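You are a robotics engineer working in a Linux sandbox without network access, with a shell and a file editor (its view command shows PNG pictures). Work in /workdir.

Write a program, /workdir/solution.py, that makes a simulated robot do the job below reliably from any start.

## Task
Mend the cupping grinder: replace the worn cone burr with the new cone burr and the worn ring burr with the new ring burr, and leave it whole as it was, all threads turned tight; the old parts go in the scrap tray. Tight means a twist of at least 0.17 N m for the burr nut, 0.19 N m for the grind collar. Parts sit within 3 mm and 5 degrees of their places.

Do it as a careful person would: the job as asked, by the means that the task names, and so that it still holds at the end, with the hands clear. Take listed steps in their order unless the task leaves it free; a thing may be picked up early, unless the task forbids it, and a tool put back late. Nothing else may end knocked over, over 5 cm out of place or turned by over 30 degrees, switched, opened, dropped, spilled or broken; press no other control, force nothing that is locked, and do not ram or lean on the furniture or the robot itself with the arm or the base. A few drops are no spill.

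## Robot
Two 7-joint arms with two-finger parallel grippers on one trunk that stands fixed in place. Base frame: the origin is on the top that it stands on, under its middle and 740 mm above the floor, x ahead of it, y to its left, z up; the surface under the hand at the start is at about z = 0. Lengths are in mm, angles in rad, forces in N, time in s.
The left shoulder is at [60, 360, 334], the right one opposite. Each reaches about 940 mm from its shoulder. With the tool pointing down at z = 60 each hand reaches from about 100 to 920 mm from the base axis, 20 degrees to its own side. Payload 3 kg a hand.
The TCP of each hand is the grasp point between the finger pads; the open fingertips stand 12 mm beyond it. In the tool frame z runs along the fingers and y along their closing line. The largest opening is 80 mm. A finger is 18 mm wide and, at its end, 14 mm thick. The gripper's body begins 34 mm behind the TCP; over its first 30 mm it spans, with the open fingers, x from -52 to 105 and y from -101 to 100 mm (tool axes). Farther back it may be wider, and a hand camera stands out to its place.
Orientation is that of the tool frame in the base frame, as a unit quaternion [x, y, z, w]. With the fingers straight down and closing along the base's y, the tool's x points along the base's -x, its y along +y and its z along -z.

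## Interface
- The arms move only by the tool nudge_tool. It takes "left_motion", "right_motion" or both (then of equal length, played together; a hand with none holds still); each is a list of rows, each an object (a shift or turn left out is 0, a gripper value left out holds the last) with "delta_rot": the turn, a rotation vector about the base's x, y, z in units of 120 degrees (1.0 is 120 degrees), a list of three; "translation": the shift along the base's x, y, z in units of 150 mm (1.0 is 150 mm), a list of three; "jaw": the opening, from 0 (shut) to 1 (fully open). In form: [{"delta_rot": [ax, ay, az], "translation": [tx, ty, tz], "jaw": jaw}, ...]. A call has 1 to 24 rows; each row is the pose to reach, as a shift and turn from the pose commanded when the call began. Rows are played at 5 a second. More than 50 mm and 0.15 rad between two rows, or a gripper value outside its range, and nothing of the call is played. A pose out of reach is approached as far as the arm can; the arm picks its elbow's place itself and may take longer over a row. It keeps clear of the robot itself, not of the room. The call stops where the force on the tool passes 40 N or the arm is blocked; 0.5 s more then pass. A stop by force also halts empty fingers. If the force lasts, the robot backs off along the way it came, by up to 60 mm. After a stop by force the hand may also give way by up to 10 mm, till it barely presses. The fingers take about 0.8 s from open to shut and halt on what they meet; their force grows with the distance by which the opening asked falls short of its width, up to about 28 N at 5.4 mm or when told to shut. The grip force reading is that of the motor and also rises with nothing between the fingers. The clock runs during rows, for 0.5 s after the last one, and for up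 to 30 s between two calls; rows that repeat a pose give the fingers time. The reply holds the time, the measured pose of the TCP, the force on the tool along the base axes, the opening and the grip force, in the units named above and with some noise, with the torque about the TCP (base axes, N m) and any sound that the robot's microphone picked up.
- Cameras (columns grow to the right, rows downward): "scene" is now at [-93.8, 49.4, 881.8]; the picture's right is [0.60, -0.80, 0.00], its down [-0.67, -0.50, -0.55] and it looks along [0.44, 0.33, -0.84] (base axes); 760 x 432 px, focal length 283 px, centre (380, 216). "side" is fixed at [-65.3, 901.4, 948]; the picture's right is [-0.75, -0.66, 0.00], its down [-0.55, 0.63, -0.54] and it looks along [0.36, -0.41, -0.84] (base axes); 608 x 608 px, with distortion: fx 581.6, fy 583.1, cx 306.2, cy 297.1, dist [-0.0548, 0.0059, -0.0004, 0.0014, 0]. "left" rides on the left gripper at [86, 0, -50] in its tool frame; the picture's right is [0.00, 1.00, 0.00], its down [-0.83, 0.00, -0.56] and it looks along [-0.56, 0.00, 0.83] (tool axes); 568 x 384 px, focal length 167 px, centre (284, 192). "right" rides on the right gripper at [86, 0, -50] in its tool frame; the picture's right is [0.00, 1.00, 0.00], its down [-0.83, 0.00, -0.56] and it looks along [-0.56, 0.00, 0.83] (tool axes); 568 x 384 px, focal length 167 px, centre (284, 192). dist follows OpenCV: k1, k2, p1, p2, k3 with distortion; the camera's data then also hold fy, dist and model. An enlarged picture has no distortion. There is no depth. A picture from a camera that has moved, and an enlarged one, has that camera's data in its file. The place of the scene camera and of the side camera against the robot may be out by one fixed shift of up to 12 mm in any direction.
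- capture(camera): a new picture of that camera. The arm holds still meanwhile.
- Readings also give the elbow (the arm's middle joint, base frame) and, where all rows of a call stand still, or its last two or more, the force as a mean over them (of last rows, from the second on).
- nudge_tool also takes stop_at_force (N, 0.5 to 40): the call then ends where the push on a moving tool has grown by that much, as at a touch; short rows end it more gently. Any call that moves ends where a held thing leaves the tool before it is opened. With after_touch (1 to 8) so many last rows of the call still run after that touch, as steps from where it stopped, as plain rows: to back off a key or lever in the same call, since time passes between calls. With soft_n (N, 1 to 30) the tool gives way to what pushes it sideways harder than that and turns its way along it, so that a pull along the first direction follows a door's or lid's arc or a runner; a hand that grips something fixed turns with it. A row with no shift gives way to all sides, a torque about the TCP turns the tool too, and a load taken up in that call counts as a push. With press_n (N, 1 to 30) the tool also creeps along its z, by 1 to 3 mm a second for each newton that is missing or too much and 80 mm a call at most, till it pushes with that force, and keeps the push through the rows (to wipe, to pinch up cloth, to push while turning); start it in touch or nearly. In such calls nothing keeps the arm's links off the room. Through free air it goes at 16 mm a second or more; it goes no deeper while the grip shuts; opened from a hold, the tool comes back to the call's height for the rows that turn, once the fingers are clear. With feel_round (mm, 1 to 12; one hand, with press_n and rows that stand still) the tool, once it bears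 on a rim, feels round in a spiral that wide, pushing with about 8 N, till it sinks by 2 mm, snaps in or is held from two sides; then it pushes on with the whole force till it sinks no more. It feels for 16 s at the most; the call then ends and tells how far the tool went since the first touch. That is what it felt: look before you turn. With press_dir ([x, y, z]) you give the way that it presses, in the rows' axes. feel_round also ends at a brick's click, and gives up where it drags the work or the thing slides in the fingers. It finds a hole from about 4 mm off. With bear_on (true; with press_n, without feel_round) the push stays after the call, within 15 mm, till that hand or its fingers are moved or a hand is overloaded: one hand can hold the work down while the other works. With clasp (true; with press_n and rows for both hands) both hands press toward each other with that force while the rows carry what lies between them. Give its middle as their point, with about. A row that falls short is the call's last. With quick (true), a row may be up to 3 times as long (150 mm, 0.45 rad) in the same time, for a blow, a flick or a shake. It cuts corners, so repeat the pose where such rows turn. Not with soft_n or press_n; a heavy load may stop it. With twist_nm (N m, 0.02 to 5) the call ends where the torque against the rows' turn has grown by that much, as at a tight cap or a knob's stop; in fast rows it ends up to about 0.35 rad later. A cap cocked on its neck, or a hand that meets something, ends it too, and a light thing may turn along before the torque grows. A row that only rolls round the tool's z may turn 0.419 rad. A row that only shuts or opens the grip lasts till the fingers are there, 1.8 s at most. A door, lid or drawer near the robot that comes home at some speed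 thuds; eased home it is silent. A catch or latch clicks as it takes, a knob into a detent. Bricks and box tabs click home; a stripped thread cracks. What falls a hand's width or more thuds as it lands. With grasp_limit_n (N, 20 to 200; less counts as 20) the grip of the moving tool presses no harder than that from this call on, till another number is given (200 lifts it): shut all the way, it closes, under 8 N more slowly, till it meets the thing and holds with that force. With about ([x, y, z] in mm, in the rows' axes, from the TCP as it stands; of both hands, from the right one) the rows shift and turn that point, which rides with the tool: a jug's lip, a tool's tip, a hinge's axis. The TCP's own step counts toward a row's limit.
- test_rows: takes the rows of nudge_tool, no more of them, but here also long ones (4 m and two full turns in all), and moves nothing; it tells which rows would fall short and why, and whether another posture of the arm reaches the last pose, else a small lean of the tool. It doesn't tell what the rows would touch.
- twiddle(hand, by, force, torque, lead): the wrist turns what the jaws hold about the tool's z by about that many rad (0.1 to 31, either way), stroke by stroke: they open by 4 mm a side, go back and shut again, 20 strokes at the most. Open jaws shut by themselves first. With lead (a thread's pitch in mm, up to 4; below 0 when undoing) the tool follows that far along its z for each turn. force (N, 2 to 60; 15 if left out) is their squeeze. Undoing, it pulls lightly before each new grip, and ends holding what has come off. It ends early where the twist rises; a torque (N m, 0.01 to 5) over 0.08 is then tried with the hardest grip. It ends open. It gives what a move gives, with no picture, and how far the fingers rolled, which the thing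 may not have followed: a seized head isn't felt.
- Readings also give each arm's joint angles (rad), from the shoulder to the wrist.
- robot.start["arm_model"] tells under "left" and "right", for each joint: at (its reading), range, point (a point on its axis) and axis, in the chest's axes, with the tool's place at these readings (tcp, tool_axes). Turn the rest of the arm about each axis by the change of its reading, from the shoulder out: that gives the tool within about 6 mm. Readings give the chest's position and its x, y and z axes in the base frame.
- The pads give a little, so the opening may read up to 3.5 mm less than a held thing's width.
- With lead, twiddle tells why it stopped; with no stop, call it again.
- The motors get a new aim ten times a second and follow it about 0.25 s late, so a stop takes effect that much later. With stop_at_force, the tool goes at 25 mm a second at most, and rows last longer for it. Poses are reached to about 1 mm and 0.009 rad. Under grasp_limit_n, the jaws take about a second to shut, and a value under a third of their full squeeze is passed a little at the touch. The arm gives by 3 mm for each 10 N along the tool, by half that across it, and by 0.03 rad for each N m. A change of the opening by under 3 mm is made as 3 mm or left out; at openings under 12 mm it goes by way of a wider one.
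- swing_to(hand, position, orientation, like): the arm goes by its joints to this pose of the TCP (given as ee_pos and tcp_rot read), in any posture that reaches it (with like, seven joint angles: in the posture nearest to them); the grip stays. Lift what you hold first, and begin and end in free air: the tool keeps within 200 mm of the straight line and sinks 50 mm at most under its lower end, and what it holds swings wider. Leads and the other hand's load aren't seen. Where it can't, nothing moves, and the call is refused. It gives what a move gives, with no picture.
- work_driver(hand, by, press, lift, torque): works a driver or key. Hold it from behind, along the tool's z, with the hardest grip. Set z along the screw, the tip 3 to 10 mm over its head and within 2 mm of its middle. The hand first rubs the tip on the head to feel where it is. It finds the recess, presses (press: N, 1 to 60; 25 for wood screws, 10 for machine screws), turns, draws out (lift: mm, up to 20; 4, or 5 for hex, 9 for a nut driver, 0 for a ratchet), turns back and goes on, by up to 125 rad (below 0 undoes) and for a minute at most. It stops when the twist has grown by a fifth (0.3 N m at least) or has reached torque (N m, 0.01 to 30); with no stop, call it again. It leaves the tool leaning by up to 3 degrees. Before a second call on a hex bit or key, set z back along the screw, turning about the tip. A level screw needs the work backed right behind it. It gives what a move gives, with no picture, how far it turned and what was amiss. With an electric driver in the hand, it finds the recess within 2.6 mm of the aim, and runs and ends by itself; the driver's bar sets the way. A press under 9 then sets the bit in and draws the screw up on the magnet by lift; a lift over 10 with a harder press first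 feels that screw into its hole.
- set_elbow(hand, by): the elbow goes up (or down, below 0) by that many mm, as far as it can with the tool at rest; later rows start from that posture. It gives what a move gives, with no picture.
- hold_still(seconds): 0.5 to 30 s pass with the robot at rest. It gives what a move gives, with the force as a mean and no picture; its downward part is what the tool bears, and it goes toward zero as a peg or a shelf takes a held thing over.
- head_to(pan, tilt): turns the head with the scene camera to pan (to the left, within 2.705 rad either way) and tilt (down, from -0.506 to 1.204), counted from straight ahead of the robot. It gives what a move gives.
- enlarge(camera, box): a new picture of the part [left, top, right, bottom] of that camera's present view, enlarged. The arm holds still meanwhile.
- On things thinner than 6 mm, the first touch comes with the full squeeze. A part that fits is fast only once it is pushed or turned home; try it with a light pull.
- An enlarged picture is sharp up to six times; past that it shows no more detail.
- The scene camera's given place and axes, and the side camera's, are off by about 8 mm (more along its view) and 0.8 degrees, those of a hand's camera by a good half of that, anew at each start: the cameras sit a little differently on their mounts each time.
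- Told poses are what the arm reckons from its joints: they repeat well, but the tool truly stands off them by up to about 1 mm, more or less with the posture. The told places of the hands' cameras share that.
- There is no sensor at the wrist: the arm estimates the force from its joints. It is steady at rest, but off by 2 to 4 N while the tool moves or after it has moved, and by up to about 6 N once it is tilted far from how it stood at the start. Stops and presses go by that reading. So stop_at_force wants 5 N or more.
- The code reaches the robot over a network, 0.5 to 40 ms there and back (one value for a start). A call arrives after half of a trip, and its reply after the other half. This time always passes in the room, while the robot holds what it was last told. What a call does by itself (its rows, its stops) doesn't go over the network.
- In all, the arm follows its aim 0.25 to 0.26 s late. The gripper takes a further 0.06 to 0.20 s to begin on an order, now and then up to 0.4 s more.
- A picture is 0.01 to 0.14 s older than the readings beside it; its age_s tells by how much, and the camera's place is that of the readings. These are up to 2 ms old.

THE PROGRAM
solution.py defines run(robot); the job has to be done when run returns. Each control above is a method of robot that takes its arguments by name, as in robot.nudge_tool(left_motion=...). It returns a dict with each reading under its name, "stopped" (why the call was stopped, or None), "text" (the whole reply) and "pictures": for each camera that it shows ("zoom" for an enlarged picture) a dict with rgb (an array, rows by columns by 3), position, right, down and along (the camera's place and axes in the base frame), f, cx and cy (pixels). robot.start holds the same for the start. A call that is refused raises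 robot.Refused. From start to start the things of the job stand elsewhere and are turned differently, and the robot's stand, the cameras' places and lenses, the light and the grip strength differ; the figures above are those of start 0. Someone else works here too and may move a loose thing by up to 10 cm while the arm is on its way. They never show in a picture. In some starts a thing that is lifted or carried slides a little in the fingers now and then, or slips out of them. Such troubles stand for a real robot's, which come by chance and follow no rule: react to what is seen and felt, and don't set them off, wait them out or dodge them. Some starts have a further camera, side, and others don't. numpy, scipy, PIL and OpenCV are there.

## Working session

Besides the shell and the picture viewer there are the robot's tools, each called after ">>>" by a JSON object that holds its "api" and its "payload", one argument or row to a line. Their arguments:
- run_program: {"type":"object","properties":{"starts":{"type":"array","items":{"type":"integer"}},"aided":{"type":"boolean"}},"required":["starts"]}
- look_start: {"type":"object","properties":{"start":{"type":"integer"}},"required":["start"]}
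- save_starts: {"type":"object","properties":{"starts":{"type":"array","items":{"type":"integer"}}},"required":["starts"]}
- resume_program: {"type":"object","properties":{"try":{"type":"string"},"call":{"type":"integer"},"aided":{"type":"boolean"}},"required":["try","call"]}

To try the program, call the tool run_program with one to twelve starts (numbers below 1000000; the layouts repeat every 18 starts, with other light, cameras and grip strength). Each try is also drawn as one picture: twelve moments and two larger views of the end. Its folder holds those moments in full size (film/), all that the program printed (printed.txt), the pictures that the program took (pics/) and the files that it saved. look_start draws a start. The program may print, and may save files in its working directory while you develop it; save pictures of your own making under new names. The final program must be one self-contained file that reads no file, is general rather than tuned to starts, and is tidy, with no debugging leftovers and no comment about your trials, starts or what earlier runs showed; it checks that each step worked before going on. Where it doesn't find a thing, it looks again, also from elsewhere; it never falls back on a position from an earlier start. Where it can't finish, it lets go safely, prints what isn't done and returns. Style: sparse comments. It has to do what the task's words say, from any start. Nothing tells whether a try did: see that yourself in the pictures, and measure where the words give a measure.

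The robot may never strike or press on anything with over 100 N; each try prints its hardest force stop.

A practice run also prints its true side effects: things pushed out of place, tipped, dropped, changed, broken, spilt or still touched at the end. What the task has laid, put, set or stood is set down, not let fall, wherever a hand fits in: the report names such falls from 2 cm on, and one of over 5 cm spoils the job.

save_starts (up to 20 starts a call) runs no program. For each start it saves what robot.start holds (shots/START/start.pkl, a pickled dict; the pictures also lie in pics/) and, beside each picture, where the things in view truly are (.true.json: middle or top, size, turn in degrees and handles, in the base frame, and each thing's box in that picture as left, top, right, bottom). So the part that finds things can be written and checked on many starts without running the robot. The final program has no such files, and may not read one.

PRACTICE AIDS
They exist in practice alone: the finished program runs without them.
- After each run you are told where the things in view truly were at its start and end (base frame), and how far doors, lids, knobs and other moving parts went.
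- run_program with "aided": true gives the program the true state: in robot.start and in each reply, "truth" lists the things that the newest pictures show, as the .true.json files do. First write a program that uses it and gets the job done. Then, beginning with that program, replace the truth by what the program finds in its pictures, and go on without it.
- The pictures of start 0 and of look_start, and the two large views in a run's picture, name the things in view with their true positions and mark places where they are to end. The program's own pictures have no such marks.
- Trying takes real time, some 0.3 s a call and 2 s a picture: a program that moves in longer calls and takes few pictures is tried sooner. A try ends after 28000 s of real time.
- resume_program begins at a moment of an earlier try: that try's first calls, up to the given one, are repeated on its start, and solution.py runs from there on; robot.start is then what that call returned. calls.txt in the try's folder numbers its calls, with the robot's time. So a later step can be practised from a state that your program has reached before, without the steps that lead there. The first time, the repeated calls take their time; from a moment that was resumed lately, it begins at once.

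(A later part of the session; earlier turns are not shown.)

```bash
cd /workdir; cat src/c_vision.py
```

```text
# ---------------------------------------------------------------- vision

class View:
    """A picture with its camera; hand is (position, frame, opening) if fingers show in it."""

    def __init__(self, picture, mount=None, hand=None, ground=None):
        self.image = cv2.GaussianBlur(picture["rgb"].astype(np.float32), (0, 0), 1.0)
        self.f, self.centre = picture["f"], np.array([picture["cx"], picture["cy"]]) - 0.5
        self.size = np.array(self.image.shape[1::-1])
        axes = np.column_stack([picture[key] for key in ("right", "down", "along")])
        self.told = np.array(picture["position"], float), Rotation.from_matrix(axes).as_matrix()
        self.hand = hand
        self.ground = np.median(self.image, (0, 1)) if ground is None else ground
        self.remount(np.zeros(6) if mount is None else mount)

    def remount(self, mount):
        position, axes = self.told
        self.eye = position + axes @ mount[:3]
        self.axes = axes @ Rotation.from_rotvec(mount[3:]).as_matrix()

    def moved(self, rot, shift):
        view = copy.copy(self)
        view.eye, view.axes = rot @ self.eye + shift, rot @ self.axes
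        view.told = rot @ self.told[0] + shift, rot @ self.told[1]
        return view

    def project(self, points):
        local = (points - self.eye) @ self.axes
        return local[..., :2] / np.maximum(local[..., 2:], 1.0) * self.f + self.centre

    def scale(self, point):
        return self.f / max((point - self.eye) @ self.axes[:, 2], 1.0)

    def shows(self, points, border=2):
        pixel = self.project(points)
        return ((pixel > border) & (pixel < self.size - 1 - border)).all(-1)

    def colours(self, pixel):
        grid = np.clip(pixel, -9, 9999).astype(np.float32).reshape(len(pixel), -1, 2)
        found = cv2.remap(self.image, grid, None, cv2.INTER_LINEAR, borderValue=(np.nan,) * 3)
        return found.reshape(pixel.shape[:-1] + (3,))

    def from_above(self, middle, half, step):
        """The picture laid onto the level plane through middle, and the point of each pixel."""
        points = grid(middle, half, step)
        return self.colours(self.project(points)), points

    def behind_fingers(self, points):
        if self.hand is None:
            return np.zeros(len(points), bool)
        position, rot, opening = self.hand
        start, eye = (points - position) @ rot, (self.eye - position) @ rot
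        ray = start[:, None] + np.linspace(0, 0.6, 40)[:, None] * (eye - start)[:, None]
        x, y, z = abs(ray[..., 0]), abs(ray[..., 1]) - opening / 2, ray[..., 2]
        pad = (x < 10) & (z < 13) & (z > -7) & (y > -0.6) & (y < 16)
        stem = (x < 12) & (z <= -7) & (y > 4) & (y < 27)
        return (pad | stem | ((x < 22) & (z < -33))).any(1)

    def edges(self, points, tangents, reach):
        """The edge next to each point, within reach pixels: its pixel, normal and whether it is clear."""
        pixel = self.project(points)
        along = unit(self.project(points + 0.05 * tangents) - pixel)
        normal = along[:, ::-1] * [1, -1]
        steps = np.arange(-np.ceil(reach) - 2, np.ceil(reach) + 2.1, 0.5)
        line = pixel[:, None] + steps[:, None] * normal[:, None]
        strip = sum(self.colours(line + k * along[:, None]) for k in (-2, 0, 2)) / 3
        slope = np.nan_to_num(norm(strip[:, 2:] - strip[:, :-2]))
        left, mid, right = slope[:, :-2], slope[:, 1:-1], slope[:, 2:]
        offset = steps[2:-2] + 0.25 * (right - left) / np.maximum(2 * mid - left - right, 1e-6)
        floor = np.clip(2.5 * np.percentile(slope, 25), 1.2, 3.0)
        merit = ((mid >= left) & (mid > right) & (mid > floor)) * np.sqrt(mid) * np.exp(-(steps[2:-2] / reach) ** 2)
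        best = np.arange(len(points)), merit.argmax(1)
        clear = merit[best] > 0
        return pixel + (offset[best] * clear)[:, None] * normal, normal, clear


def visible(view, part, pose, points, tangents):
    """Those of the part's own points that the camera sees, in the base frame."""
    frame = pose.frame
    eye = (view.eye - pose.foot) @ frame
    steps = np.geomspace(0.8, 2 * part.radius + part.height, 70)
    free = ~part.contains(points[:, None] + steps[:, None] * unit(eye - points)[:, None]).any(1)
    points, tangents = points[free] @ frame.T + pose.foot, tangents[free] @ frame.T
    keep = ~view.behind_fingers(points)
    return points[keep], tangents[keep]


def outline(view, part, pose):
    """Points and tangents along the part's rims and flanks."""
    points, tangents = [], []
    for radius, height in part.rims:
        round_ = np.linspace(0, TURN, int(28 + 2 * radius), endpoint=False)
        points.append(radius * heading(round_) + height * UP)
        tangents.append(heading(round_ + np.pi / 2))
    eye = (view.eye - pose.foot) @ pose.frame
    for (r0, z0), (r1, z1) in zip(part.profile, part.profile[1:]):
        cosine = (r0 + (r1 - r0) * (eye[2] - z0) / max(z1 - z0, 1e-6)) / max(norm(eye[:2]), 1e-6)
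        if z1 - z0 > 5 and abs(cosine) < 0.95:
            share = np.linspace(0.1, 0.9, int(4 + (z1 - z0) / 2))[:, None]
            for out in heading(np.arctan2(eye[1], eye[0]) + np.array([1, -1]) * np.arccos(cosine)):
                low, high = r0 * out + z0 * UP, r1 * out + z1 * UP
                points.append(low + share * (high - low))
                tangents.append(np.tile(unit(high - low), (len(share), 1)))
    return visible(view, part, pose, np.concatenate(points), np.concatenate(tangents))


def support(view, points, tangents):
    """The share of the points that lie on an edge."""
    if len(points) < 8:
        return 0.0
    slack = max(1.0, 0.3 * view.scale(points[0]))
    pixel, _, clear = view.edges(points, tangents, slack)
    return float(np.mean(clear * np.exp(-(norm(pixel - view.project(points)) / slack) ** 2)))


def fit(view, part, pose, doubt, frame=np.eye(3)):
    """Draw the outline onto the edges, within the doubt in shift and turn along frame. Gives pose and support."""
    doubt, gone = np.maximum(doubt, 1e-4), np.zeros(6)
    for reach in (1.6, 1.0, 0.6, 0.4):
        points, tangents = outline(view, part, pose)
        if len(points) < 20:
            return pose, 0.0
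        middle = pose.foot + part.face * pose.axis
        reach = max(reach * view.scale(middle), 1.5)
        target, normal, clear = view.edges(points, tangents, reach)
        pixel = view.project(points)
        miss = dot(target - pixel, normal)
        moves = [*frame.T, *(np.cross(axis, points - middle) for axis in frame.T)]
        slope = np.column_stack([dot(view.project(points + 1e-3 * move) - pixel, normal) * 1e3 for move in moves])
        step = np.zeros(6)
        for spread in (1.0, 0.5, 0.25):
            weight = clear / (1 + ((miss - slope @ step) / (spread * reach)) ** 2) / 10
            step = np.linalg.solve(slope.T * weight @ slope + np.diag(doubt ** -2), slope.T * weight @ miss - gone / doubt ** 2)
        gone += step
        rot = Rotation.from_rotvec(frame @ step[3:]).as_matrix()
        pose = pose.moved(rot, middle + frame @ step[:3] - rot @ middle)
    return pose, support(view, *outline(view, part, pose))


def edge_field(view, middle, half, step):
    """The edges in the level plane through middle, as complex numbers of twice their direction."""
    picture = np.sqrt(view.from_above(middle, half, step)[0] + 8)
    slope = cv2.Sobel(picture, cv2.CV_32F, 0, 1) + 1j * cv2.Sobel(picture, cv2.CV_32F, 1, 0)
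    edge = np.nan_to_num((slope ** 2).sum(-1))
    edge /= abs(edge) + 12 * np.median(abs(edge[edge != 0]) if edge.any() else 1) ** 0.5 * 0.2
    return [cv2.GaussianBlur(np.float32(side), (0, 0), 0.8) for side in (edge.real, edge.imag)]


def likely(view, part, poses, half):
    """Each pose with the level shift within half that lays its outline best on edges, and how well."""
    middle = np.mean([pose.foot + part.face * pose.axis for pose in poses], 0)
    step = float(np.clip(1 / view.scale(middle), 0.6, 1.5))
    shapes = []
    for pose in poses:
        points, tangents = outline(view, part, pose)
        rays = np.stack([points, points + 0.1 * tangents]) - view.eye
        flat = view.eye + rays * (middle[2] - view.eye[2]) / rays[..., 2:]
        near = norm(flat[0] - points) < 3 * part.radius + part.height
        shapes.append((np.round((flat[0, near] - middle)[:, :2] / step).astype(int),
                       -(unit(flat[1] - flat[0])[near] @ [1, 1j, 0]) ** 2))
    shift = int(half / step)
    border = max(abs(cells).max(initial=0) for cells, _ in shapes)
    real, imag = edge_field(view, middle, (shift + border + 0.5) * step, step)
    found = []
    for pose, (cells, normals) in zip(poses, shapes):
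        merit = np.zeros((2 * shift + 1,) * 2, np.float32)
        for (x, y), normal in zip(cells + border, normals.tolist()):
            window = np.s_[x:x + len(merit), y:y + len(merit)]
            merit += real[window] * normal.real + imag[window] * normal.imag
        best = np.array(np.unravel_index(merit.argmax(), merit.shape))
        found.append((pose.shifted(at_height((best - shift) * step, 0)), merit.max() / (len(cells) + 20)))
    return found


def has_tint(view, part, pose):
    """Whether the part's colour shows where it would be."""
    round_ = heading(np.arange(24) * TURN / 24)
    points = np.concatenate([radius * round_ + height * UP for radius, height in (part.section + np.roll(part.section, 1, 0)) / 2])
    colours = view.colours(view.project(visible(view, part, pose, points, points)[0]))
    colours = (colours[~np.isnan(colours[:, 0])] + 6) / (view.ground + 6)
    dim, bright, cool, warm = TINTS[part.colour]
    return len(colours) > 8 and dim < np.median(colours.mean(1)) < bright and cool < np.median(colours[:, 0] / colours[:, 2]) < warm


def polish(view, part, pose, doubt, frame):
    """The best of the fits from pose and from a little beside it, and its support."""
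    shifts = np.concatenate([np.zeros((1, 3)), 2 * frame.T, -2 * frame.T])
    return max((fit(view, part, pose.shifted(shift), doubt, frame) for shift in shifts), key=itemgetter(1))


def match(view, part, poses, half, doubt, frame):
    """The pose that fits the picture best, starting from poses shifted by up to half, and its support."""
    starts = sorted(likely(view, part, poses, half), key=itemgetter(1), reverse=True)[:300]
    starts = islice((pose for pose, _ in starts if has_tint(view, part, pose)), 8)
    pose, merit = max((fit(view, part, pose, doubt, frame) for pose in starts), key=itemgetter(1), default=(None, 0))
    return polish(view, part, pose, doubt, frame) if merit > 0.2 else (None, 0)


def find_part(view, part, poses, half, need):
    """The part's pose, if it shows with the support needed within half of one of the poses."""
    pose, merit = match(view, part, poses, half, (3, 3, 2, 0.03, 0.03, 0.1), np.eye(3)) if poses else (None, 0)
    return pose if merit > need else None


def find_held(view, part, pose):
    """The pose of a part that may have slid or swung between the fingers, or None."""
    position, rot, _ = view.hand
    doubt = (2, 0.5, 2, 0.01, 0.06, 0)
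    poses = [pose.moved(turn, position - turn @ position + slide * rot[:, 2])
             for turn in spin(rot[:, 1], [0, 0.15, -0.15, 0.3, -0.3, 0.5, -0.5]) for slide in (0, 4, 8, -4)]
    moved, merit = match(view, part, poses, 5, doubt, rot)
    pose, merit = max(polish(view, part, pose, doubt, rot), (moved, merit - 0.08), key=itemgetter(1))
    return pose if merit > 0.35 else None


def redness(picture):
    red, green, blue = np.moveaxis(np.nan_to_num(picture) + 10, -1, 0)
    return red ** 2 / (green * blue) * np.minimum(blue / green, 1) ** 2


def find_lugs(view, pose, guess):
    """The ring burr's pose with the line of its lugs; the guessed line wins a near tie."""
    out = heading(np.arange(720) * TURN / 720) @ pose.frame.T
    frames = np.stack([out, np.cross(pose.axis, out), 0 * out + pose.axis], 1)
    points = pose.foot + np.einsum("ekj,ajx->aekx", np.linspace(*LUG_EDGES.swapaxes(0, 1), 7, axis=1)[:, 1:-1], frames)
    pixel = view.project(points)
    normal = unit(pixel[:, :, -1:] - pixel[:, :, :1])[..., ::-1] * [1, -1]
    levels = np.array([np.sqrt(view.colours(pixel + k * normal) + 8).mean(2) for k in range(-2, 3)])
    contrast = norm(np.nan_to_num(levels[2:] - levels[:-2])).max(0)
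    shown = (out @ unit(view.eye - pose.foot) > -0.15) & ~view.behind_fingers(points[:, 0, 2])
    merit = np.exp(np.log(contrast + 0.02).mean(1)) * shown * np.where(abs(out @ guess) > 0.99, 1.2, 1)
    return Pose(pose.foot, pose.axis, out[gaussian_filter1d(merit.reshape(2, -1).max(0), 2, mode="wrap").argmax()])


def find_tray(view, near, half):
    """The pose of the red tray, with its long side as lug, or None."""
    step = 1.5
    picture, points = view.from_above(at_height(near, TRAY_RIM), half, step)
    red = redness(picture)
    mask = cv2.morphologyEx(np.uint8(red > 2.2 * np.percentile(red, 25)), cv2.MORPH_CLOSE, np.ones((5, 5)))
    for contour in cv2.findContours(mask, cv2.RETR_EXTERNAL, cv2.CHAIN_APPROX_NONE)[0]:
        middle, sides, angle = cv2.minAreaRect(np.float32(points[contour[:, 0, 1], contour[:, 0, 0], :2]))
        excess = np.sort(sides)[::-1] - TRAY_SIZE
        if excess.min() > -6 and excess.max() < 24 and cv2.contourArea(contour) * step ** 2 > 0.7 * TRAY_SIZE.prod():
            tray = Pose(at_height(middle, 0), UP, heading(np.radians(angle + 90 * (sides[1] > sides[0]))))
            # The outer walls that face the camera widen the patch on that side.
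            away = (tray.foot - view.eye) @ tray.frame[:, :2]
            return tray.shifted(tray.frame[:, :2] @ (np.clip(away / TRAY_SIZE, -1, 1) * excess / 2))
    return None


def find_leaflet(view, axis):
    """The middle of the leaflet's foot edge and the way it leans back, or None."""
    share = np.linspace(0.03, 0.97, 24)
    rim = np.concatenate([np.column_stack(pair) for side in (0, 1)
                          for pair in ((share, 0 * share + side), (0 * share + side, share))])
    inward = (rim == 0) * 1.0 - (rim == 1)
    rim = (rim - [0.5, 0]) * [LEAFLET_WIDTH, LEAFLET_HEIGHT]
    best = np.array([axis[0] + 125, axis[1], 0.0])
    for span, gap in (((90, 180, 0.42), 16), ((18, 30, 0.08), 7), ((6, 8, 0.025), 3)):
        ticks = np.linspace(-1, 1, 15)
        tried = best + span * np.stack(np.meshgrid(ticks, ticks, ticks), -1).reshape(-1, 3)
        sheet = np.stack([heading(tried[:, 2] + np.pi / 2),
                          heading(tried[:, 2]) * np.sin(LEAFLET_LEAN) + UP * np.cos(LEAFLET_LEAN)], 1)
        inside, outside = (view.colours(view.project((rim + way * inward) @ sheet + (tried * [1, 1, 0])[:, None])).sum(-1)
                           for way in (gap, -gap))
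        merit = np.clip(np.nan_to_num(np.log((inside + 30) / (outside + 30))), -0.1, 0.25).mean(1)
        best = tried[merit.argmax()]
    return (at_height(best, 0), heading(best[2])) if merit.max() > 0.08 else None


def is_rough(view, cells, radius):
    """For each point of the table, whether the view shows an edge or a pattern within radius."""
    around = cells[:, None] + np.linspace(0.3, 1, 24)[:, None] * radius * heading(np.arange(24) * 2.4)
    level = np.log(view.colours(view.project(around)) + 10)
    return ~(np.ptp(level, axis=1).max(-1) < 0.16)


def solve_mount(sightings, height):
    """How the hand camera truly sits, from (view, place) of one point at a known height. Gives mount, point and misses."""
    def misses(x):
        return np.array([(axes @ (x[:3] + Rotation.from_rotvec(x[3:6]).apply(local)) + eye) - at_height(x[6:], height)
                         for (eye, axes), local in seen])

    seen = [(view.told, (place - view.eye) @ view.axes) for view, place in sightings]
    doubt = np.array([4, 4, 6, 0.007, 0.007, 0.007])
    x = least_squares(lambda x: np.append(x[:6] / doubt, misses(x) / 0.4), [0] * 6 + [*sightings[0][1][:2]], x_scale="jac").x
    return x[:6], at_height(x[6:], height), misses(x)
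```

```bash
cd /workdir; cat src/d_kin.py src/e_arm.py
```

```text
# ---------------------------------------------------------------- arm model

def two_turns(w1, w2, u, v, sign):
    """Angles a, b with spin(w1, a) spin(w2, b) u = v for square axes; NaN where there are none."""
    a, b = dot(v, w1), dot(u, w2)
    rest = dot(u, u) - a * a - b * b
    mid = np.outer(a, w1) + np.outer(b, w2) + np.outer(sign * np.sqrt(np.where(rest < 0, np.nan, rest)), np.cross(w1, w2))
    return angle_about(w1, mid, v), angle_about(w2, u, mid)


# Balls (x, y, z, radius) that cover the hand and its drive, in the tool frame.
HAND = np.array([(0, y, z, 24) for y in (-80, -48, -16, 16, 48, 80) for z in (-55, -90)]
                + [(-34, 0, -56, 21), (-34, 0, -85, 21), (93, 0, -66, 23), (55, 0, -90, 15), (0, 68, -130, 25), (0, -68, -130, 25),
                   (0, 0, -135, 45), (0, 0, -190, 45), (0, 0, -245, 46)], float)
NEAR, LINKS = 7, 15     # counts of balls up to the elbow and up to the wrist


class Chain:
    def __init__(self, model, chest):
        self.rest = np.array(model["at"], float)
        self.low, self.high = np.array(model["range"], float).T
        self.points = np.array(model["point"], float) + chest
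        self.axes = unit(np.array(model["axis"], float))
        self.tcp = np.array(model["tcp"], float) + chest
        self.tool = Rotation.from_matrix(np.transpose(model["tool_axes"])).as_matrix()
        self.shoulder = self.points[0]

    def forward(self, q):
        """Joint points, joint axes, TCP and tool frame for an array of postures."""
        q = np.atleast_2d(q)
        rot, shift = np.tile(np.eye(3), (len(q), 1, 1)), np.zeros((len(q), 3))
        points, axes = [], []
        for point, axis, angle in zip(self.points, self.axes, (q - self.rest).T):
            points.append(rot @ point + shift)
            axes.append(rot @ axis)
            rot = rot @ spin(axis, angle)
            shift = points[-1] - rot @ point
        return np.array(points), np.array(axes), rot @ self.tcp + shift, rot @ self.tool

    def inverse(self, position, rot, samples=120):
        """Postures that reach the pose, sampled along the last joint."""
        axes, points = self.axes, self.points
        whole = rot @ self.tool.T
        d7 = np.linspace(self.low[6], self.high[6], samples) - self.rest[6]
        upto6 = whole @ spin(axes[6], -d7)
        reach = position + whole @ (points[6] - self.tcp) + upto6 @ (points[5] - points[6]) - points[0]
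        lower, upper = points[5] - points[3], points[0] - points[3]
        cosine = (lower @ lower + upper @ upper - dot(reach, reach)) / (2 * norm(lower) * norm(upper))
        bend = angle_about(axes[3], lower, upper)
        d4 = bend - np.sign(bend) * np.arccos(np.clip(cosine, -1, 1))
        elbow = spin(axes[3], d4)
        found = []
        for wrist_side in (1, -1):
            d5, d6 = two_turns(axes[4], axes[5], -np.einsum("ni,nij->nj", reach, upto6), upper @ elbow - lower, wrist_side)
            good = np.isfinite(d5) & (abs(cosine) < 1)
            d5, d6 = np.nan_to_num([d5, d6])
            upto3 = upto6 @ (elbow @ spin(axes[4], d5) @ spin(axes[5], d6)).transpose(0, 2, 1)
            for shoulder_side in (1, -1):
                d1, d2 = np.nan_to_num(two_turns(axes[0], axes[1], axes[2], upto3 @ axes[2], shoulder_side))
                third = (spin(axes[0], d1) @ spin(axes[1], d2)).transpose(0, 2, 1) @ upto3
                d3 = angle_about(axes[2], axes[3], third @ axes[3])
                found.append(np.column_stack([d1, d2, d3, d4, d5, d6, d7])[good] + self.rest)
        middle = (self.low + self.high) / 2
        q = wrap(np.concatenate(found) - middle) + middle
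        return q[self.margin(q) > 0.025]

    def margin(self, q):
        return np.minimum(q - self.low, self.high - q).min(-1)

    def nearest(self, position, rot, like):
        q = self.inverse(position, rot, 240)
        return q[(norm(q - like) + 4 * np.maximum(0.15 - self.margin(q), 0)).argmin()] if len(q) else None

    def strain(self, q):
        """How awkward postures are: joints near their ends, the elbow out to the side."""
        points = self.forward(q)[0] - self.shoulder
        aside = abs(dot(points[3], unit(np.cross(points[4], UP))))
        return 6 * np.maximum(0.4 - self.margin(q), 0) + (aside / 250) ** 2 + np.maximum(150 - points[3][:, 2], 0) / 100

    def balls(self, q, extra=np.zeros((0, 4))):
        """Centres (postures x balls x 3) and radii of balls that cover the arm."""
        points, axes, tcp, rot = self.forward(q)
        shoulder, elbow, wrist = points[0], points[3], points[4]
        fore = axes[4] * dot(elbow - wrist, axes[4])[:, None]
        links = ([(shoulder + side * 72 * axes[1], 58) for side in (1, -1)]
                 + [(shoulder + share * (points[2] - shoulder), 60) for share in (0.3, 0.55, 0.8)]
                 + [(elbow + side * 55 * axes[3], 60) for side in (1, -1)]
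                 + [(wrist + share * fore, 58) for share in (0.85, 0.65, 0.5)]
                 + [(wrist + share * fore + 78 * axes[5], 50) for share in (0.4, 0.2, 0.0)]
                 + [(wrist, 52), ((wrist + points[6]) / 2 - 45 * rot[..., 2], 48)])
        tool = np.concatenate([HAND, extra])
        centres = np.concatenate([np.stack([c for c, _ in links], 1), tcp[:, None] + tool[:, :3] @ rot.transpose(0, 2, 1)], 1)
        return centres, np.concatenate([[r for _, r in links], tool[:, 3]])


def solid(middle, half=(0, 0, 0), rot=np.eye(3), disc=0.0, ball=0.0):
    """An obstacle: a box, widened by a disc in its own plane and then by a ball."""
    return np.concatenate([middle, half, np.ravel(rot), [disc, ball]])


def column(place, radius, top, bottom=0.0):
    return solid(at_height(place, (top + bottom) / 2), (0, 0, (top - bottom) / 2), disc=radius)


def distances(points, solids):
    """From each point to the nearest solid."""
    least = np.full(points.shape[:-1], np.inf)
    for each in solids:
        out = np.maximum(abs((points - each[:3]) @ each[6:15].reshape(3, 3)) - each[3:6], 0)
        flat = np.maximum(np.hypot(out[..., 0], out[..., 1]) - each[15], 0)
        least = np.minimum(least, np.hypot(flat, out[..., 2]) - each[16])
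    return least


# ---------------------------------------------------------------- arms

HOVER = 50.0


class Arm:
    def __init__(self, room, name):
        self.room, self.name = room, name
        self.chain = Chain(room.readings["arm_model"][name], np.array(room.readings["chest position"]))
        self.base = at_height(self.chain.shoulder, 0)
        self.stand = [column(self.base, 75, 270), column(self.base, 88, 70), solid(self.base + [-77, 0, 8], (77, 97, 8)),
                      solid(self.base + [-70, 0, 70], (75, 72, 70), ball=10)]
        fold = 0.3 if name == "right" else 0.0
        self.parked = np.array([2.0 * np.sign(self.base[1] * self.chain.axes[0, 2]), -0.25 - fold, 0, 1.95 + fold, 0, 1.44, -0.8])
        self.lens = View(room.readings["pictures"][name]).moved(self.rot.T, -self.rot.T @ self.position)
        self.target = self.position, self.rot       # the pose last commanded
        self.mount = self.axis = None               # how its camera sits, and where it has the grinder's axis
        self.part = self.held = self.width = None   # what the hand holds, its pose in the tool frame and the opening
        self.failed = []                            # poses that were of no use

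    def read(self, key):
        return np.array(self.room.readings[f"{self.name}_{key}"], float)

    position = property(lambda self: self.read("ee_pos"))
    rot = property(lambda self: Rotation.from_quat(self.read("tcp_rot")).as_matrix())
    joints = property(lambda self: self.read("joint angles"))
    opening = property(lambda self: float(self.read("opening")))
    twist = property(lambda self: self.read("torque")[2])
    camera = property(lambda self: self.lens.moved(self.rot, self.position))
    carried = property(lambda self: self.held.moved(self.rot, self.position))

    def look(self, point, radius):
        picture = self.room.enlarge(self.name, self.camera, point, radius)
        return View(picture, self.mount, (self.position, self.rot, self.opening), self.lens.ground)

    def grips(self, width):
        return -2.2 - width / 30 < self.opening - width < 7

    def act(self, control, goal, **arguments):
        """Run a control that takes the tool to goal; tells whether it was stopped."""
        reply = self.room.call(control, **arguments)
        stopped = reply["stopped"] or ""
        astray = stopped or "out of reach" in reply["text"] or "press_n" in arguments
        self.target = (self.position, self.rot) if astray else goal
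        if "left the tool" in stopped:
            self.width = np.inf
            raise Trouble(f"something slipped from the {self.name} hand")
        return bool(stopped)

    # ---- short moves

    def play(self, steps, opening=None, **options):
        """Play (shift, turn) steps; tells whether the call was stopped."""
        rows = [{"translation": list(shift / 150), "delta_rot": list(turn * 3 / TURN)} for shift, turn in steps]
        if opening is not None:
            rows = [{**row, "jaw": min(opening / 80, 1.0)} for row in rows]
        (position, rot), (shift, turn) = self.target, steps[-1]
        goal = position + shift, Rotation.from_rotvec(turn).as_matrix() @ rot
        return self.act("nudge_tool", goal, **{f"{self.name}_motion": rows}, **options)

    def move(self, shift, turn=np.zeros(3), step=30, settle=0, **options):
        count = int(np.clip(np.ceil(max(norm(shift) / step, norm(turn) / 0.12)), 1, 24 - settle))
        shares = np.minimum(np.arange(1, count + settle + 1) / count, 1)
        return self.play([(share * shift, share * turn) for share in shares], **options)

    def stay(self, **options):
        self.move(np.zeros(3), settle=1, **options)

    def roll(self, angle, pitch=0.0, step=0.41, about=None):
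        """Turn about the upright through about, rising as a thread of that pitch does."""
        lever = np.zeros(3) if about is None else self.target[0] - about
        angles = np.linspace(0, angle, int(np.clip(np.ceil(abs(angle) / step), 1, 24)) + 1)[1:]
        return self.play([(spin(UP, a) @ lever - lever + UP * pitch * a / TURN, a * UP) for a in angles])

    def roll_left(self, way):
        """How far the wrist can still roll; way is 1 for anticlockwise, -1 for clockwise."""
        q = self.joints
        rising = way * self.chain.forward(q)[1][6, 0, 2] > 0
        return (self.chain.high[6] - q[6] if rising else q[6] - self.chain.low[6]) - 0.3

    def reach(self, position, rot):
        """Go straight to the pose, and once more if the move ends beside it."""
        for _ in range(2):
            if self.move(position - self.target[0], turn_of(rot @ self.target[1].T)):
                raise Trouble(f"the {self.name} hand met something")
            miss = norm(position - self.position) + 50 * norm(turn_of(rot @ self.rot.T))
            if miss < 2:
                return
            self.target = self.position, self.rot
        if miss > 4:
            raise OutOfReach(f"the {self.name} hand fell short")
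        self.target = position, rot

    def feel(self, position, step=2.0):
        """Go to position or till something is touched; tells whether it was."""
        return self.move(position - self.target[0], step=step, stop_at_force=7)

    def let_go(self):
        self.stay(opening=max(self.opening + 9, 21))
        self.part = None
        self.move(-HOVER * self.rot[:, 2], step=15)

    # ---- long moves

    def load(self, opening):
        """Balls that cover the fingers and what they hold, in the tool frame."""
        balls = [(0, side * (opening / 2 + out), z, radius)
                 for side in (1, -1) for out, z, radius in ((6, 0, 10), (14, -20, 14))]
        if self.part:
            balls.append((*self.part.middle(self.held), self.part.size))
        return np.array(balls, float)

    def links(self, q, margin=0.0):
        centres, radii = self.chain.balls(q)
        return [solid(centre, ball=radius + margin) for centre, radius in zip(centres[0], radii)]

    def clearance(self, q, solids, extra):
        """The gap round each ball of the arm, for each posture."""
        centres, radii = self.chain.balls(q, extra)
        gap = distances(centres, solids)
        gap[:, NEAR:] = np.minimum(gap[:, NEAR:], distances(centres[:, NEAR:], self.stand))
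        own = norm(centres[:, LINKS:, None] - centres[:, None, :NEAR]) - radii[:NEAR]
        gap[:, LINKS:] = np.minimum(gap[:, LINKS:], own.min(-1))
        return gap - radii

    def postures(self, options, solids, opening, rise, count):
        """For (position, frame, cost) options: so many of (cost, posture drawn back by rise, option), best first."""
        ranked, fingers = [], self.load(opening)[:4]
        options = [(position, rot, cost + sum(3 for place, frame in self.failed if norm(place - position) < 30
                                              and norm(turn_of(frame @ rot.T)) < 0.28)) for position, rot, cost in options]
        for option in sorted(options, key=lambda each: each[2]):
            position, rot, cost = option
            if len(ranked) >= count and cost + 0.5 > ranked[count - 1][0]:
                break
            q = self.chain.inverse(position, rot)
            cost = cost + self.chain.strain(q) + 0.15 * norm(q - self.joints)
            if not (cost < (ranked[count - 1][0] if len(ranked) >= count else np.inf)).any():
                continue
            q, cost = q[np.argsort(cost)[:40]], np.sort(cost)[:40]
            gap = self.clearance(q, solids, fingers)
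            cost = cost + (np.maximum(1 - gap / 25, 0) ** 3).sum(1) * 2 + np.where(gap.min(1) > 1, 0, np.inf)
            for index in np.argsort(cost)[:min(3, np.isfinite(cost).sum())]:
                above = self.chain.nearest(position - rise * rot[:, 2], rot, q[index])
                if (above is not None and norm(above - q[index]) < 0.8
                        and self.clearance(np.linspace(q[index], above, 4), solids, fingers).min() > 1):
                    ranked.append((cost[index] + self.chain.strain(above[None])[0] / 2, above, option))
                    ranked.sort(key=lambda entry: entry[0])
                    break
        return ranked[:count]

    def waypoints(self, ends):
        """Postures above the two ends of a move and between them."""
        _, _, places, rots = self.chain.forward(ends)
        nodes = [self.chain.nearest(at_height(place, z), rot, q) for q, place, rot in zip(ends, places, rots)
                 for z in (place[2] + 50, place[2] + 120, 330, 430) if z > place[2]]
        between = np.linspace(*ends, 4)
        for q, place, rot in zip(between, *self.chain.forward(between)[2:]):
            out = unit(at_height(place - self.base, 0))
            nodes += [self.chain.nearest(self.base + far * out + z * UP, tool_down(yaw_of(rot)), q)
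                      for far, z in ((340, 400), (450, 400), (400, 520))]
            nodes += [q - lift * np.eye(7)[1] for lift in (0.25, 0.5)]
        return [q for q in nodes if q is not None]

    def route(self, goal, solids, gap, scatter):
        """Postures that lead to goal and keep that gap, or None; scatter adds so many chance ones to choose from."""
        ends, extra = np.array([self.joints, goal]), self.load(self.opening)
        need = np.minimum(self.clearance(ends, solids, extra).min(0) - 2, gap)
        lowest = np.minimum(self.chain.balls(ends, extra)[0][..., 2].min(0) - 5, 110 + gap)

        def free(q):
            return ((self.clearance(q, solids, extra) > need) & (self.chain.balls(q, extra)[0][..., 2] > lowest)).all(1)

        chance = np.linspace(*ends, scatter) + self.room.rng.normal(0, 0.35, (scatter, 7))
        nodes = np.array([*ends, *(q for q in [*self.waypoints(ends), *chance] if self.chain.margin(q) > 0.025)])
        nodes = nodes[free(nodes)]
        lengths = norm(nodes[:, None] - nodes) + 0.6 + np.maximum(self.chain.forward(nodes)[3][:, 2, 2] + 1, 0) * 20
        passed = set()
        while True:
            total, before = dijkstra(lengths, indices=0, return_predecessors=True)
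            if np.isinf(total[1]):
                return None
            path = [1]
            while path[0]:
                path.insert(0, before[path[0]])
            for a, b in set(zip(path, path[1:])) - passed:
                q = np.linspace(nodes[a], nodes[b], int(abs(nodes[a] - nodes[b]).max() / 0.03) + 5)
                if not free(q).all():
                    lengths[a, b] = lengths[b, a] = 0
                    break
                passed.add((a, b))
            else:
                return nodes[path[1:]]

    def swing(self, goal, splits=2):
        """Go by the joints, in pieces that keep the tool near a straight line; what is refused goes by rows."""
        start = self.joints
        _, _, places, rots = self.chain.forward(np.linspace(start, goal, 21))
        if (norm(places - np.linspace(places[0], places[-1], 21)).max() < 130
                and places[:, 2].min() > places[[0, -1], 2].min() - 30):
            try:
                stopped = self.act("swing_to", (places[-1], rots[-1]), hand=self.name, position=list(places[-1]),
                                   orientation=list(Rotation.from_matrix(rots[-1]).as_quat()), like=list(goal))
            except OutOfReach:
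                splits -= 1
            else:
                if stopped:
                    raise Trouble(f"the {self.name} arm met something")
                return
        if splits >= 0:
            self.swing((start + goal) / 2, splits)
            self.swing(goal, splits)
        else:
            self.glide(places, rots)

    def glide(self, places, rots):
        """Take the tool through the poses, leaving out what can be."""
        rows = max(norm(np.diff(places, axis=0)).max() / 40, norm(turn_of(rots[1:] @ rots[:-1].transpose(0, 2, 1))).max() / 0.12)
        picked = sorted(range(len(places) - 1, 0, -int(np.clip(1 / rows, 1, 10))))
        if self.play([(places[k] - places[0], turn_of(rots[k] @ rots[0].T)) for k in picked]):
            raise Trouble(f"the {self.name} hand met something")
        if norm(self.position - places[-1]) > 15:
            raise OutOfReach(f"the {self.name} hand fell short")

    def follow(self, goal):
        for gap, scatter in ((20, 0), (10, 20), (4, 60)):
            path = self.route(goal, self.room.obstacles(self), gap, scatter)
            if path is not None:
                for q in path:
                    self.swing(q)
                return
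        raise OutOfReach(f"the {self.name} arm has no way there")

    def travel(self, options, rise=0.0, opening=None, at_grinder=False, apart=None):
        """Go to rise short of the best of the options, with the other arm out of the way, and give that option."""
        opening = self.opening if opening is None else opening
        for _, q, option in self.postures(options, self.room.obstacles(self, at_grinder, apart), opening, rise, 4):
            self.room.use(self)
            with suppress(OutOfReach):
                self.follow(q)
                return option
            self.failed.append(option[:2])
        raise OutOfReach(f"the {self.name} arm cannot get there")

    def hover(self, position, yaw):
        """Go to position with the tool about upright and about at that yaw."""
        self.travel([(position, tool_down(yaw + aside, lean), abs(aside) + 9 * abs(lean))
                     for aside in (0, 0.4, -0.4) for lean in (0, 0.35, -0.35)])

    def park(self):
        if abs(self.joints - self.parked).max() > 0.05:
            self.follow(self.parked)
```

```bash
cd /workdir; cat src/f_room.py
```

```text
# ---------------------------------------------------------------- the room

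TABLE = solid((0, 0, -50), (2000, 2000, 50))
SIDE_WALL = solid((0, -1060, 1000), (2000, 200, 1000))
MAST = [solid((15, 0, 50), (85, 60, 50)), solid((-50, 0, 435), (0, 0, 440), spin(heading(np.pi / 2), -0.115), disc=35),
        solid((-90, 0, 890), ball=120)]


class Room:
    """The robot with its latest readings, and what is known of the things round it."""

    def __init__(self, robot):
        self.robot, self.readings = robot, dict(robot.start)
        self.arms = [Arm(self, name) for name in ("left", "right")]
        self.active = None
        self.rng = np.random.default_rng(0)
        self.axis = self.leaflet = self.tray = self.slots = None
        self.poses = {}     # of the parts that stand somewhere
        self.clutter = None

    def call(self, control, **arguments):
        try:
            reply = getattr(self.robot, control)(**arguments)
        except self.robot.Refused as refusal:
            raise OutOfReach(f"{control} was refused: {refusal}") from refusal
        self.readings.update(reply)
        return reply

    def enlarge(self, name, camera, point, radius):
        half = np.clip(radius * camera.scale(point) / camera.size[1], 1 / 12, 0.5) * camera.size
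        middle = np.clip(camera.project(point) + 0.5, half, camera.size - half)
        box = np.clip([middle - half, middle + half], 0, camera.size)
        return self.call("enlarge", camera=name, box=box.ravel().tolist())["pictures"]["zoom"]

    def use(self, arm):
        if self.active not in (None, arm):
            self.active.park()
        self.active = arm

    def seat(self, part):
        return Pose(at_height(self.axis, part.seat), UP, heading(0.0) if self.slots is None else self.slots)

    def in_tray(self, place):
        return bool(self.tray) and (abs((place - self.tray.foot) @ self.tray.frame) < [*TRAY_SIZE / 2, 10]).all()

    def settled(self, part, pose):
        """The seen pose without the small errors in tilt and height that its support rules out."""
        if pose.tilt < 0.07:
            pose = Pose(pose.foot + part.face * (pose.axis - UP), UP, pose.lug)
        under = part.under(pose)
        floor = part.seat if pose.on_grinder else TRAY_FLOOR * self.in_tray(under)
        return part.set_on(pose, at_height(under, floor)) if abs(under[2] - floor) < 3.5 else pose

    def things(self, at_grinder=False, apart=None):
        """Solids for all that stands on the table, but for what the hand is to work at."""
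        if self.axis is None:
            return [solid((660, 0, 150), (450, 1000, 150))]
        solids = [solid(self.axis, (0, 0, 102), disc=37, ball=14), solid(self.axis, (72, 58, 10)),
                  solid(self.axis + [-65, 0, 65], (25, 16, 35))]
        if not at_grinder:
            solids.append(column(self.axis, 25, 163))
        for part, pose in self.poses.items():
            if part is not apart and not (at_grinder and pose.on_grinder):
                solids.append(solid(part.middle(pose), (0, 0, part.height / 2), pose.frame, part.radius))
        if self.tray:
            middle, frame = self.tray.foot, self.tray.frame
            for wall in np.array([(1, 0), (-1, 0), (0, 1), (0, -1)]):
                solids.append(solid(middle + frame @ [*(wall * (TRAY_SIZE / 2 - 2)), TRAY_RIM / 2],
                                    [*np.where(wall, 2, TRAY_SIZE / 2), TRAY_RIM / 2], frame))
        front, back = self.leaflet or (self.axis + [85, 0, 0], heading(0.0))
        frame = Pose(front, UP, back).frame @ spin(heading(np.pi / 2), LEAFLET_LEAN)
        solids.append(solid(front + frame @ [90, 0, LEAFLET_HEIGHT / 2],
                            (90, LEAFLET_WIDTH / (2 if self.leaflet else 1), LEAFLET_HEIGHT / 2), frame))
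        return solids + [solid((front[0] + 400, 0, 1000), (200, 2000, 1000))]

    def obstacles(self, arm, at_grinder=False, apart=None):
        """Solids for all that the arm may hit; the other arm counts as parked if it is the one at work."""
        other = next(each for each in self.arms if each is not arm)
        links = other.links(other.parked if other is self.active else other.joints, 24)
        return [TABLE, SIDE_WALL, *MAST, *other.stand, *links, *self.things(at_grinder, apart)]

    def furniture(self):
        return [*MAST, *self.arms[0].stand, *self.arms[1].stand, *self.things()]

    def cells(self, centre, radius, step):
        """Free points of the table round centre, nearest first."""
        cells = grid(at_height(centre, 0), radius, step).reshape(-1, 3)
        cells = cells[np.argsort(norm(cells - centre))]
        free = distances(cells + 12 * UP, self.furniture()) > 2
        return cells[free & (norm((cells - centre)[:, :2]) < radius) & (cells[:, 0] > -40) & (cells[:, 0] < self.axis[0] + 190)]

    def in_sight(self, camera, cells, solids):
        """Which cells the camera sees from not too far aside, with nothing in between."""
        good = camera.shows(cells, 15) & (angle_between(unit(camera.eye - cells), UP) < 0.8)
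        rays = cells[good, None] + np.linspace(0.08, 1, 20)[:, None] * (camera.eye - cells[good])[:, None]
        good[good] = distances(rays, solids).min(1, initial=np.inf) > 6
        return good

    def oversee(self, cells):
        """Take a hand to where its camera sees the first of the cells and many others."""
        options, solids = [], self.furniture()
        for yaw in np.arange(8) * TURN / 8 + self.rng.uniform(0, TURN):
            for ahead in (-70, 40, 160):
                position, rot = at_height(cells[0] - ahead * heading(yaw), 360), tool_down(yaw)
                seen = self.in_sight(self.active.lens.moved(rot, position), cells[:150], solids)
                if seen[0]:
                    options.append((position, rot, -4 * seen.mean()))
        for arm in sorted(self.arms, key=lambda each: each is not self.active):
            with suppress(OutOfReach):
                arm.travel(options)
                return

    def sweep(self, centre, radius):
        """Views that together show the table round centre, each with the points of it that it shows."""
        def seen_now():
            return self.in_sight(self.active.camera, cells, self.furniture() + self.active.links(self.active.joints)[:LINKS])

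        cells = self.cells(centre, radius, 30)
        while len(cells):
            seen = seen_now() if self.active.position[2] > 300 else np.zeros(len(cells), bool)
            if not seen[0] and seen.sum() < 12:
                self.oversee(cells)
                seen = seen_now()
                hidden = ~seen & (norm(cells - cells[0]) < 50)
                cells, seen = cells[~hidden], seen[~hidden]
            if seen.any():
                near = seen & (norm(cells - cells[seen][0]) < 230)
                spot = cells[near].mean(0)
                view = self.active.look(spot, 170)
                done = seen & view.shows(cells, 35)
                done[np.flatnonzero(seen)[norm(cells[seen] - spot).argmin()]] = True
                yield view, cells[done]
                cells = cells[~done]

    def note_clutter(self, view):
        """Keep the points of the table that the view, taken with the arms parked, does not show to be bare."""
        cells = self.cells(self.axis, 520, 10)
        solids = self.things() + [each for arm in self.arms for each in arm.stand + arm.links(arm.parked)]
        self.clutter = KDTree(cells[~self.in_sight(view, cells, solids) | is_rough(view, cells, 7)])

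    def free_spot(self, part, arms, shun):
        """A bare place for the part that the arms reach well."""
        spots = self.cells(self.axis, 400, 20)
        solids = self.furniture() + [column(place, 30, 30) for place in shun]
        if self.tray:
            solids.append(column(self.tray.foot, 45, 20))
        gap = np.min([distances(spots + z * UP, solids) for z in (8, 60)] + [self.clutter.query(spots)[0] + 15], 0) - part.radius
        cost = (np.maximum(95 - gap, 0) / 30) ** 2 + np.maximum(35 - gap, 0) + norm(spots - self.axis) / 150
        for arm in self.arms:
            away = norm(spots - arm.base)
            cost += (np.maximum(abs(away - 520) - 170 if arm in arms else 270 - away, 0) / 20) ** 2
        return spots[np.argmin(cost + np.maximum(140 - spots[:, 0], 0))]
```

```bash
cd /workdir; sed -n 1,270p src/g_job.py
```

```text
# ---------------------------------------------------------------- holds

YAWS = np.arange(24) * TURN / 24
LEANS = (0, 0.3, -0.3, 0.5, -0.5, 0.65, -0.65, 0.8, -0.8)


def gape(width):
    return max(width + 14, 30)


def grasps(part, pose):
    """Ways to take the part, as (position, frame, cost); one that is to be used is best taken along its axis."""
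    point, _, wall = part.hold(pose)
    lying = abs(pose.axis[2]) < 0.85
    yaws = np.arctan2(pose.axis[1], pose.axis[0]) + np.array([0, np.pi]) if lying else YAWS
    options = []
    for yaw, lean in product(yaws, (0,) if pose.on_grinder or wall and not lying else LEANS):
        rot = tool_down(yaw, lean)
        position = point - max(part.grip + 3 - part.height, 0) * rot[:, 2] - wall * rot[:, 1] + 4 * abs(lean) * UP
        position[2] = max(position[2], part.under(pose)[2] + 1.5 + 12 * np.cos(lean) + 9 * abs(np.sin(lean)))
        bent = abs(lean) if part.worn else angle_between(-rot[:, 2], pose.axis)
        over_lugs = (part.lugs and not lying) * max(abs(pose.lug @ rot[:, 1]) - 0.55, 0)
        options.append((position, rot, 3 * (bent > 0.1) + 8 * bent + 12 * over_lugs))
    return options


def upright_at(part, held, goal, rot):
    """The tool's pose, near rot, that has the held part upright at goal."""
    rot = swivel(rot @ held.axis, UP) @ rot
    if part.lugs:
        rot = spin(UP, wrap(angle_about(UP, rot @ held.lug, goal.lug), np.pi)) @ rot
    return goal.foot - rot @ held.foot, rot


def placings(part, held, goal):
    """Ways to put the held part at goal; on the table it may be left to tip into one of its rests."""
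    bent = np.arctan2(held.axis[0], -held.axis[2])
    if goal.on_grinder:
        return [(*upright_at(part, held, goal, tool_down(yaw)), 0) for yaw in YAWS if abs(bent) < 0.15]
    options = []
    for lean in (np.clip(bent, -0.8, 0.8), *LEANS):
        tilt = abs(wrap(bent - lean))
        short, rest = min((abs(tilt - rest), rest) for rest in part.rests)
        if short < 0.5 * np.arctan2(2 * part.sole, part.height):
            options += [(goal.foot - part.under(held.moved(rot, 0)), rot, 12 * short + 8 * rest * (not part.worn))
                        for rot in (tool_down(yaw, lean) for yaw in YAWS)]
    return options


def agree(part, pose, other):
    return (norm(pose.foot - other.foot) < 3 and angle_between(pose.axis, other.axis) < 0.09
            and (not part.lugs or pose.tilt > 0.3 or abs(pose.lug @ other.lug) > np.cos(0.14)))


# ---------------------------------------------------------------- the job

class Job:
    def __init__(self, robot):
        self.room = Room(robot)
        self.shunned = []
        self.steps = ([(self.scrap if part.worn else self.remove, part) for part in TAKE_OFF]
                      + [(self.install, part) for part in PUT_ON])

    # ---- finding things

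    def find_grinder(self):
        """The grinder's axis, roughly, and the head camera's view of the table."""
        room = self.room
        for pan, tilt in (room.readings["head pan, tilt"], (0.0, 1.0), (0.7, 1.0), (-0.7, 1.0)):
            room.call("head_to", pan=pan, tilt=tilt)
            wide = View(room.call("capture", camera="scene")["pictures"]["scene"])
            middle = wide.eye + wide.axes[:, 2] * (LID.seat - wide.eye[2]) / wide.axes[2, 2]
            for aside in (0, 300, -300):
                spot = at_height(middle + aside * wide.axes[:, 0] + 60 * unit(at_height(wide.axes[:, 2], 0)), LID.seat)
                view, places = View(room.enlarge("scene", wide, spot, 240)), grid(spot, 300, 100)
                pose = find_part(view, LID, [Pose(place) for place in places[view.shows(places)]], 55, 0.55)
                if pose:
                    return at_height(pose.foot, 0), wide
        raise Trouble("the grinder was not found")

    def calibrate(self, arm, part):
        """Learn how the hand's camera sits, from views of one part from all sides."""
        pose, sightings = self.room.poses[part], []
        for turn, (rise, yaw) in product((0, 1), ((130, 0), (55, 0), (55, 2.1), (130, 2.1), (130, -2.1), (55, -2.1))):
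            spot, half = pose.foot + part.face * pose.axis, 50 if len(sightings) < 3 else 20
            try:
                arm.hover(part.hold(pose)[0] + rise * UP, yaw + turn)
            except OutOfReach:
                continue
            view = arm.look(spot, part.size + half)
            seen = find_part(view, part, [pose.shifted(z * UP) for z in range(-16, 17, 4)], half, 0.4)
            if seen is None:
                continue
            sightings.append((view, seen.foot + part.face * seen.axis))
            mount, place, misses = solve_mount(sightings, spot[2])
            if norm(misses).max() > 1.5:
                del sightings[norm(misses).argmax()]
                continue
            arm.mount, pose = mount, pose.shifted(place - spot)
            if len(sightings) == 6:
                break
        if len(sightings) < 4:
            arm.mount = None
            raise Trouble(f"the {part.name} does not show well enough")
        arm.lens.remount(arm.mount)
        self.room.poses[part] = pose
        if part is LID and pose.on_grinder:
            arm.axis = self.room.axis = at_height(pose.foot, 0)

    def inspect(self, arm, part, pose, need=0.4):
        """The part's pose as the hand's camera sees it near pose, or None."""
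        view = arm.look(part.middle(pose), part.size + 18)
        rests = [] if pose.on_grinder else part.resting(part.under(pose), part.rests)
        seen = find_part(view, part, [pose, *rests], 18, need)
        if seen and part.lugs and seen.tilt < 0.3:
            seen = find_lugs(view, seen, pose.lug)
        return seen and self.room.settled(part, seen)

    def pick_out(self, view, part, cells, tilts):
        """The part's pose if it is on one of the cells; what looks like it is checked enlarged."""
        rough = is_rough(view, cells, 22)
        poses = [pose for cell, shows in zip(cells, rough) for pose in part.resting(cell, tilts if shows else (0,))]
        for _ in range(3):
            found = find_part(view, part, poses, 18, 0.3)
            seen = found and self.inspect(self.room.active, part, found, 0.5)
            if seen or not found:
                return seen
            poses = [pose for pose in poses if norm(part.middle(pose) - part.middle(found)) > 35]
        return None

    def search(self, parts, centre, upright=False):
        """Look over the table, from ever new places, till the parts and the tray are known."""
        room = self.room
        for part in parts:
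            room.poses.pop(part, None)
        for radius, leaning in ((470, ()), (470, ()), (750, (0.35, 0.7))):
            for view, cells in room.sweep(centre, radius):
                room.tray = room.tray or find_tray(view, cells.mean(0), 330)
                for part in parts:
                    tilts = (0,) if upright and not leaning else part.rests + leaning
                    seen = part not in room.poses and self.pick_out(view, part, cells, tilts)
                    if seen:
                        room.poses[part] = seen
                if room.tray and all(part in room.poses for part in parts):
                    return
        raise Trouble("not found: " + (", ".join(part.name for part in parts if part not in room.poses) or "scrap tray"))

    def search_grinder(self, part, need):
        """Tells whether the part is seen on the grinder, in its seat or not."""
        room, arm = self.room, self.room.active
        heights = np.arange(part.seat, part.entry + 4, 4)
        poses = [pose for z in heights for pose in part.resting(at_height(room.axis, z), (0, 0.2))]
        for yaw in (0, 2.1, -2.1):
            with suppress(OutOfReach):
                arm.hover(at_height(room.axis, part.entry + part.grip + 40), yaw)
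                seen = find_part(arm.look(at_height(room.axis, part.entry), part.size + 35), part, poses, 20, need)
                if seen and seen.on_grinder:
                    room.poses[part] = self.inspect(arm, part, seen) or seen
                    return True
        return False

    def find_again(self, part, last):
        if last[2] < 100 or norm((last - self.room.axis)[:2]) > 70 or not self.search_grinder(part, 0.5):
            try:
                self.search([part], last)
            except Trouble:
                if not self.search_grinder(part, 0.35):
                    raise

    def locate(self, arm, part, pose):
        """See where the part is that should be at pose; tells whether it showed from where the hand was."""
        self.room.poses[part] = pose
        first = seen = self.inspect(arm, part, pose)
        if seen is None:
            arm.failed.append((arm.position + HOVER * arm.rot[:, 2], arm.rot))
            with suppress(OutOfReach):
                others = [each for each in grasps(part, pose) if each[1][:, 0] @ arm.rot[:, 0] < 0.6]
                arm.travel(others, HOVER + 20, None, pose.on_grinder, part)
                seen = self.inspect(arm, part, pose)
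        if seen:
            self.room.poses[part] = seen
        else:
            self.find_again(part, pose.foot)
        return first is not None

    def tray_stays(self, arm):
        """Tells whether the tray is where it was; if not, finds it and what was in it again."""
        room, before = self.room, self.room.tray
        inside = [part for part, pose in room.poses.items() if room.in_tray(part.under(pose))]
        room.tray = find_tray(arm.look(before.foot, 200), before.foot, 220)
        if room.tray is None:
            self.search([], before.foot)
        stays = norm(room.tray.foot - before.foot) < 8 and abs(room.tray.lug @ before.lug) > np.cos(0.1)
        if inside and not stays:
            self.search(inside, room.tray.foot)
        return stays

    def survey(self):
        room = self.room
        for arm in room.arms:
            arm.park()
        rough_axis, overview = self.find_grinder()
        room.axis = rough_axis
        room.poses = {part: room.seat(part) for part in TAKE_OFF}
        for arm in sorted(room.arms, key=lambda each: -self.effort(each, LID, room.seat(LID))):
            with suppress(Trouble):
                self.calibrate(arm, LID)
            room.poses = {part: room.seat(part) for part in TAKE_OFF}
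        if all(arm.axis is None for arm in room.arms):
            raise Trouble("the grinder cannot be seen from near")
        with suppress(OutOfReach):
            room.active.hover(at_height(room.axis, 385), 0)
        room.leaflet = find_leaflet(room.active.look(room.axis, np.inf), room.axis)
        room.note_clutter(overview.moved(np.eye(3), room.axis - rough_axis))
        self.search([NEW_CONE, NEW_RING], room.axis, upright=True)

    # ---- taking

    def effort(self, arm, part, pose, options=None):
        """How awkward the best of the options, or of the grasps, is for the arm; infinite if it has none."""
        options = grasps(part, pose) if options is None else options
        ranked = arm.postures(options, self.room.obstacles(arm, pose.on_grinder, part), part.width + 8, HOVER, 1)
        return ranked[0][0] if ranked else np.inf

    def serves(self, arm, part, goal, held=None):
        """The arm's effort to put the part at goal, held as given or else straight."""
        held = held or Pose(np.array([0, part.wall, part.grip]), -UP)
        return np.inf if goal.on_grinder and arm.axis is None else self.effort(arm, part, goal, placings(part, held, goal))

    def sight(self, part, goal):
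        """Bring a hand over the part till it shows where it was last seen. Gives arm, position and frame."""
        room = self.room

        def cost(arm):
            onward = min(self.serves(arm, part, goal), 12) if goal else 0
            return self.effort(arm, part, room.poses[part]) + onward + (arm is not room.active)

        for _ in range(8):
            arm = min(room.arms, key=cost)
            if arm.mount is None:
                self.calibrate(arm, part)
            pose = room.poses[part]
            position, rot, _ = arm.travel(grasps(part, pose), HOVER, gape(part.hold(pose)[1]), pose.on_grinder, part)
            if self.locate(arm, part, pose) and agree(part, pose, room.poses[part]):
                return arm, position + room.poses[part].foot - pose.foot, rot
        raise Trouble(f"the {part.name} cannot be seen well")

    def grasp(self, part, goal):
        """Shut a hand on the part. Gives the arm."""
        for _ in range(4):
            arm, position, rot = self.sight(part, goal)
            pose = self.room.poses[part]
            width = part.hold(pose)[1]
            arm.stay(opening=gape(width))
            if part.pitch and pose.on_grinder:
                arm.roll(-arm.roll_left(-1))
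                rot = tool_down(yaw_of(arm.rot))
            with suppress(OutOfReach):
                arm.reach(position - 22 * rot[:, 2], rot)
                arm.feel(position, 4)
                if norm(arm.position - position) < 2.5:
                    arm.stay(opening=0)
                    if arm.grips(width):
                        return arm
                    arm.stay(opening=gape(width))
            arm.failed.append((position, rot))
            arm.move(position - HOVER * rot[:, 2] - arm.target[0])
        raise Trouble(f"the {part.name} cannot be gripped")

    def take(self, part, goal):
```

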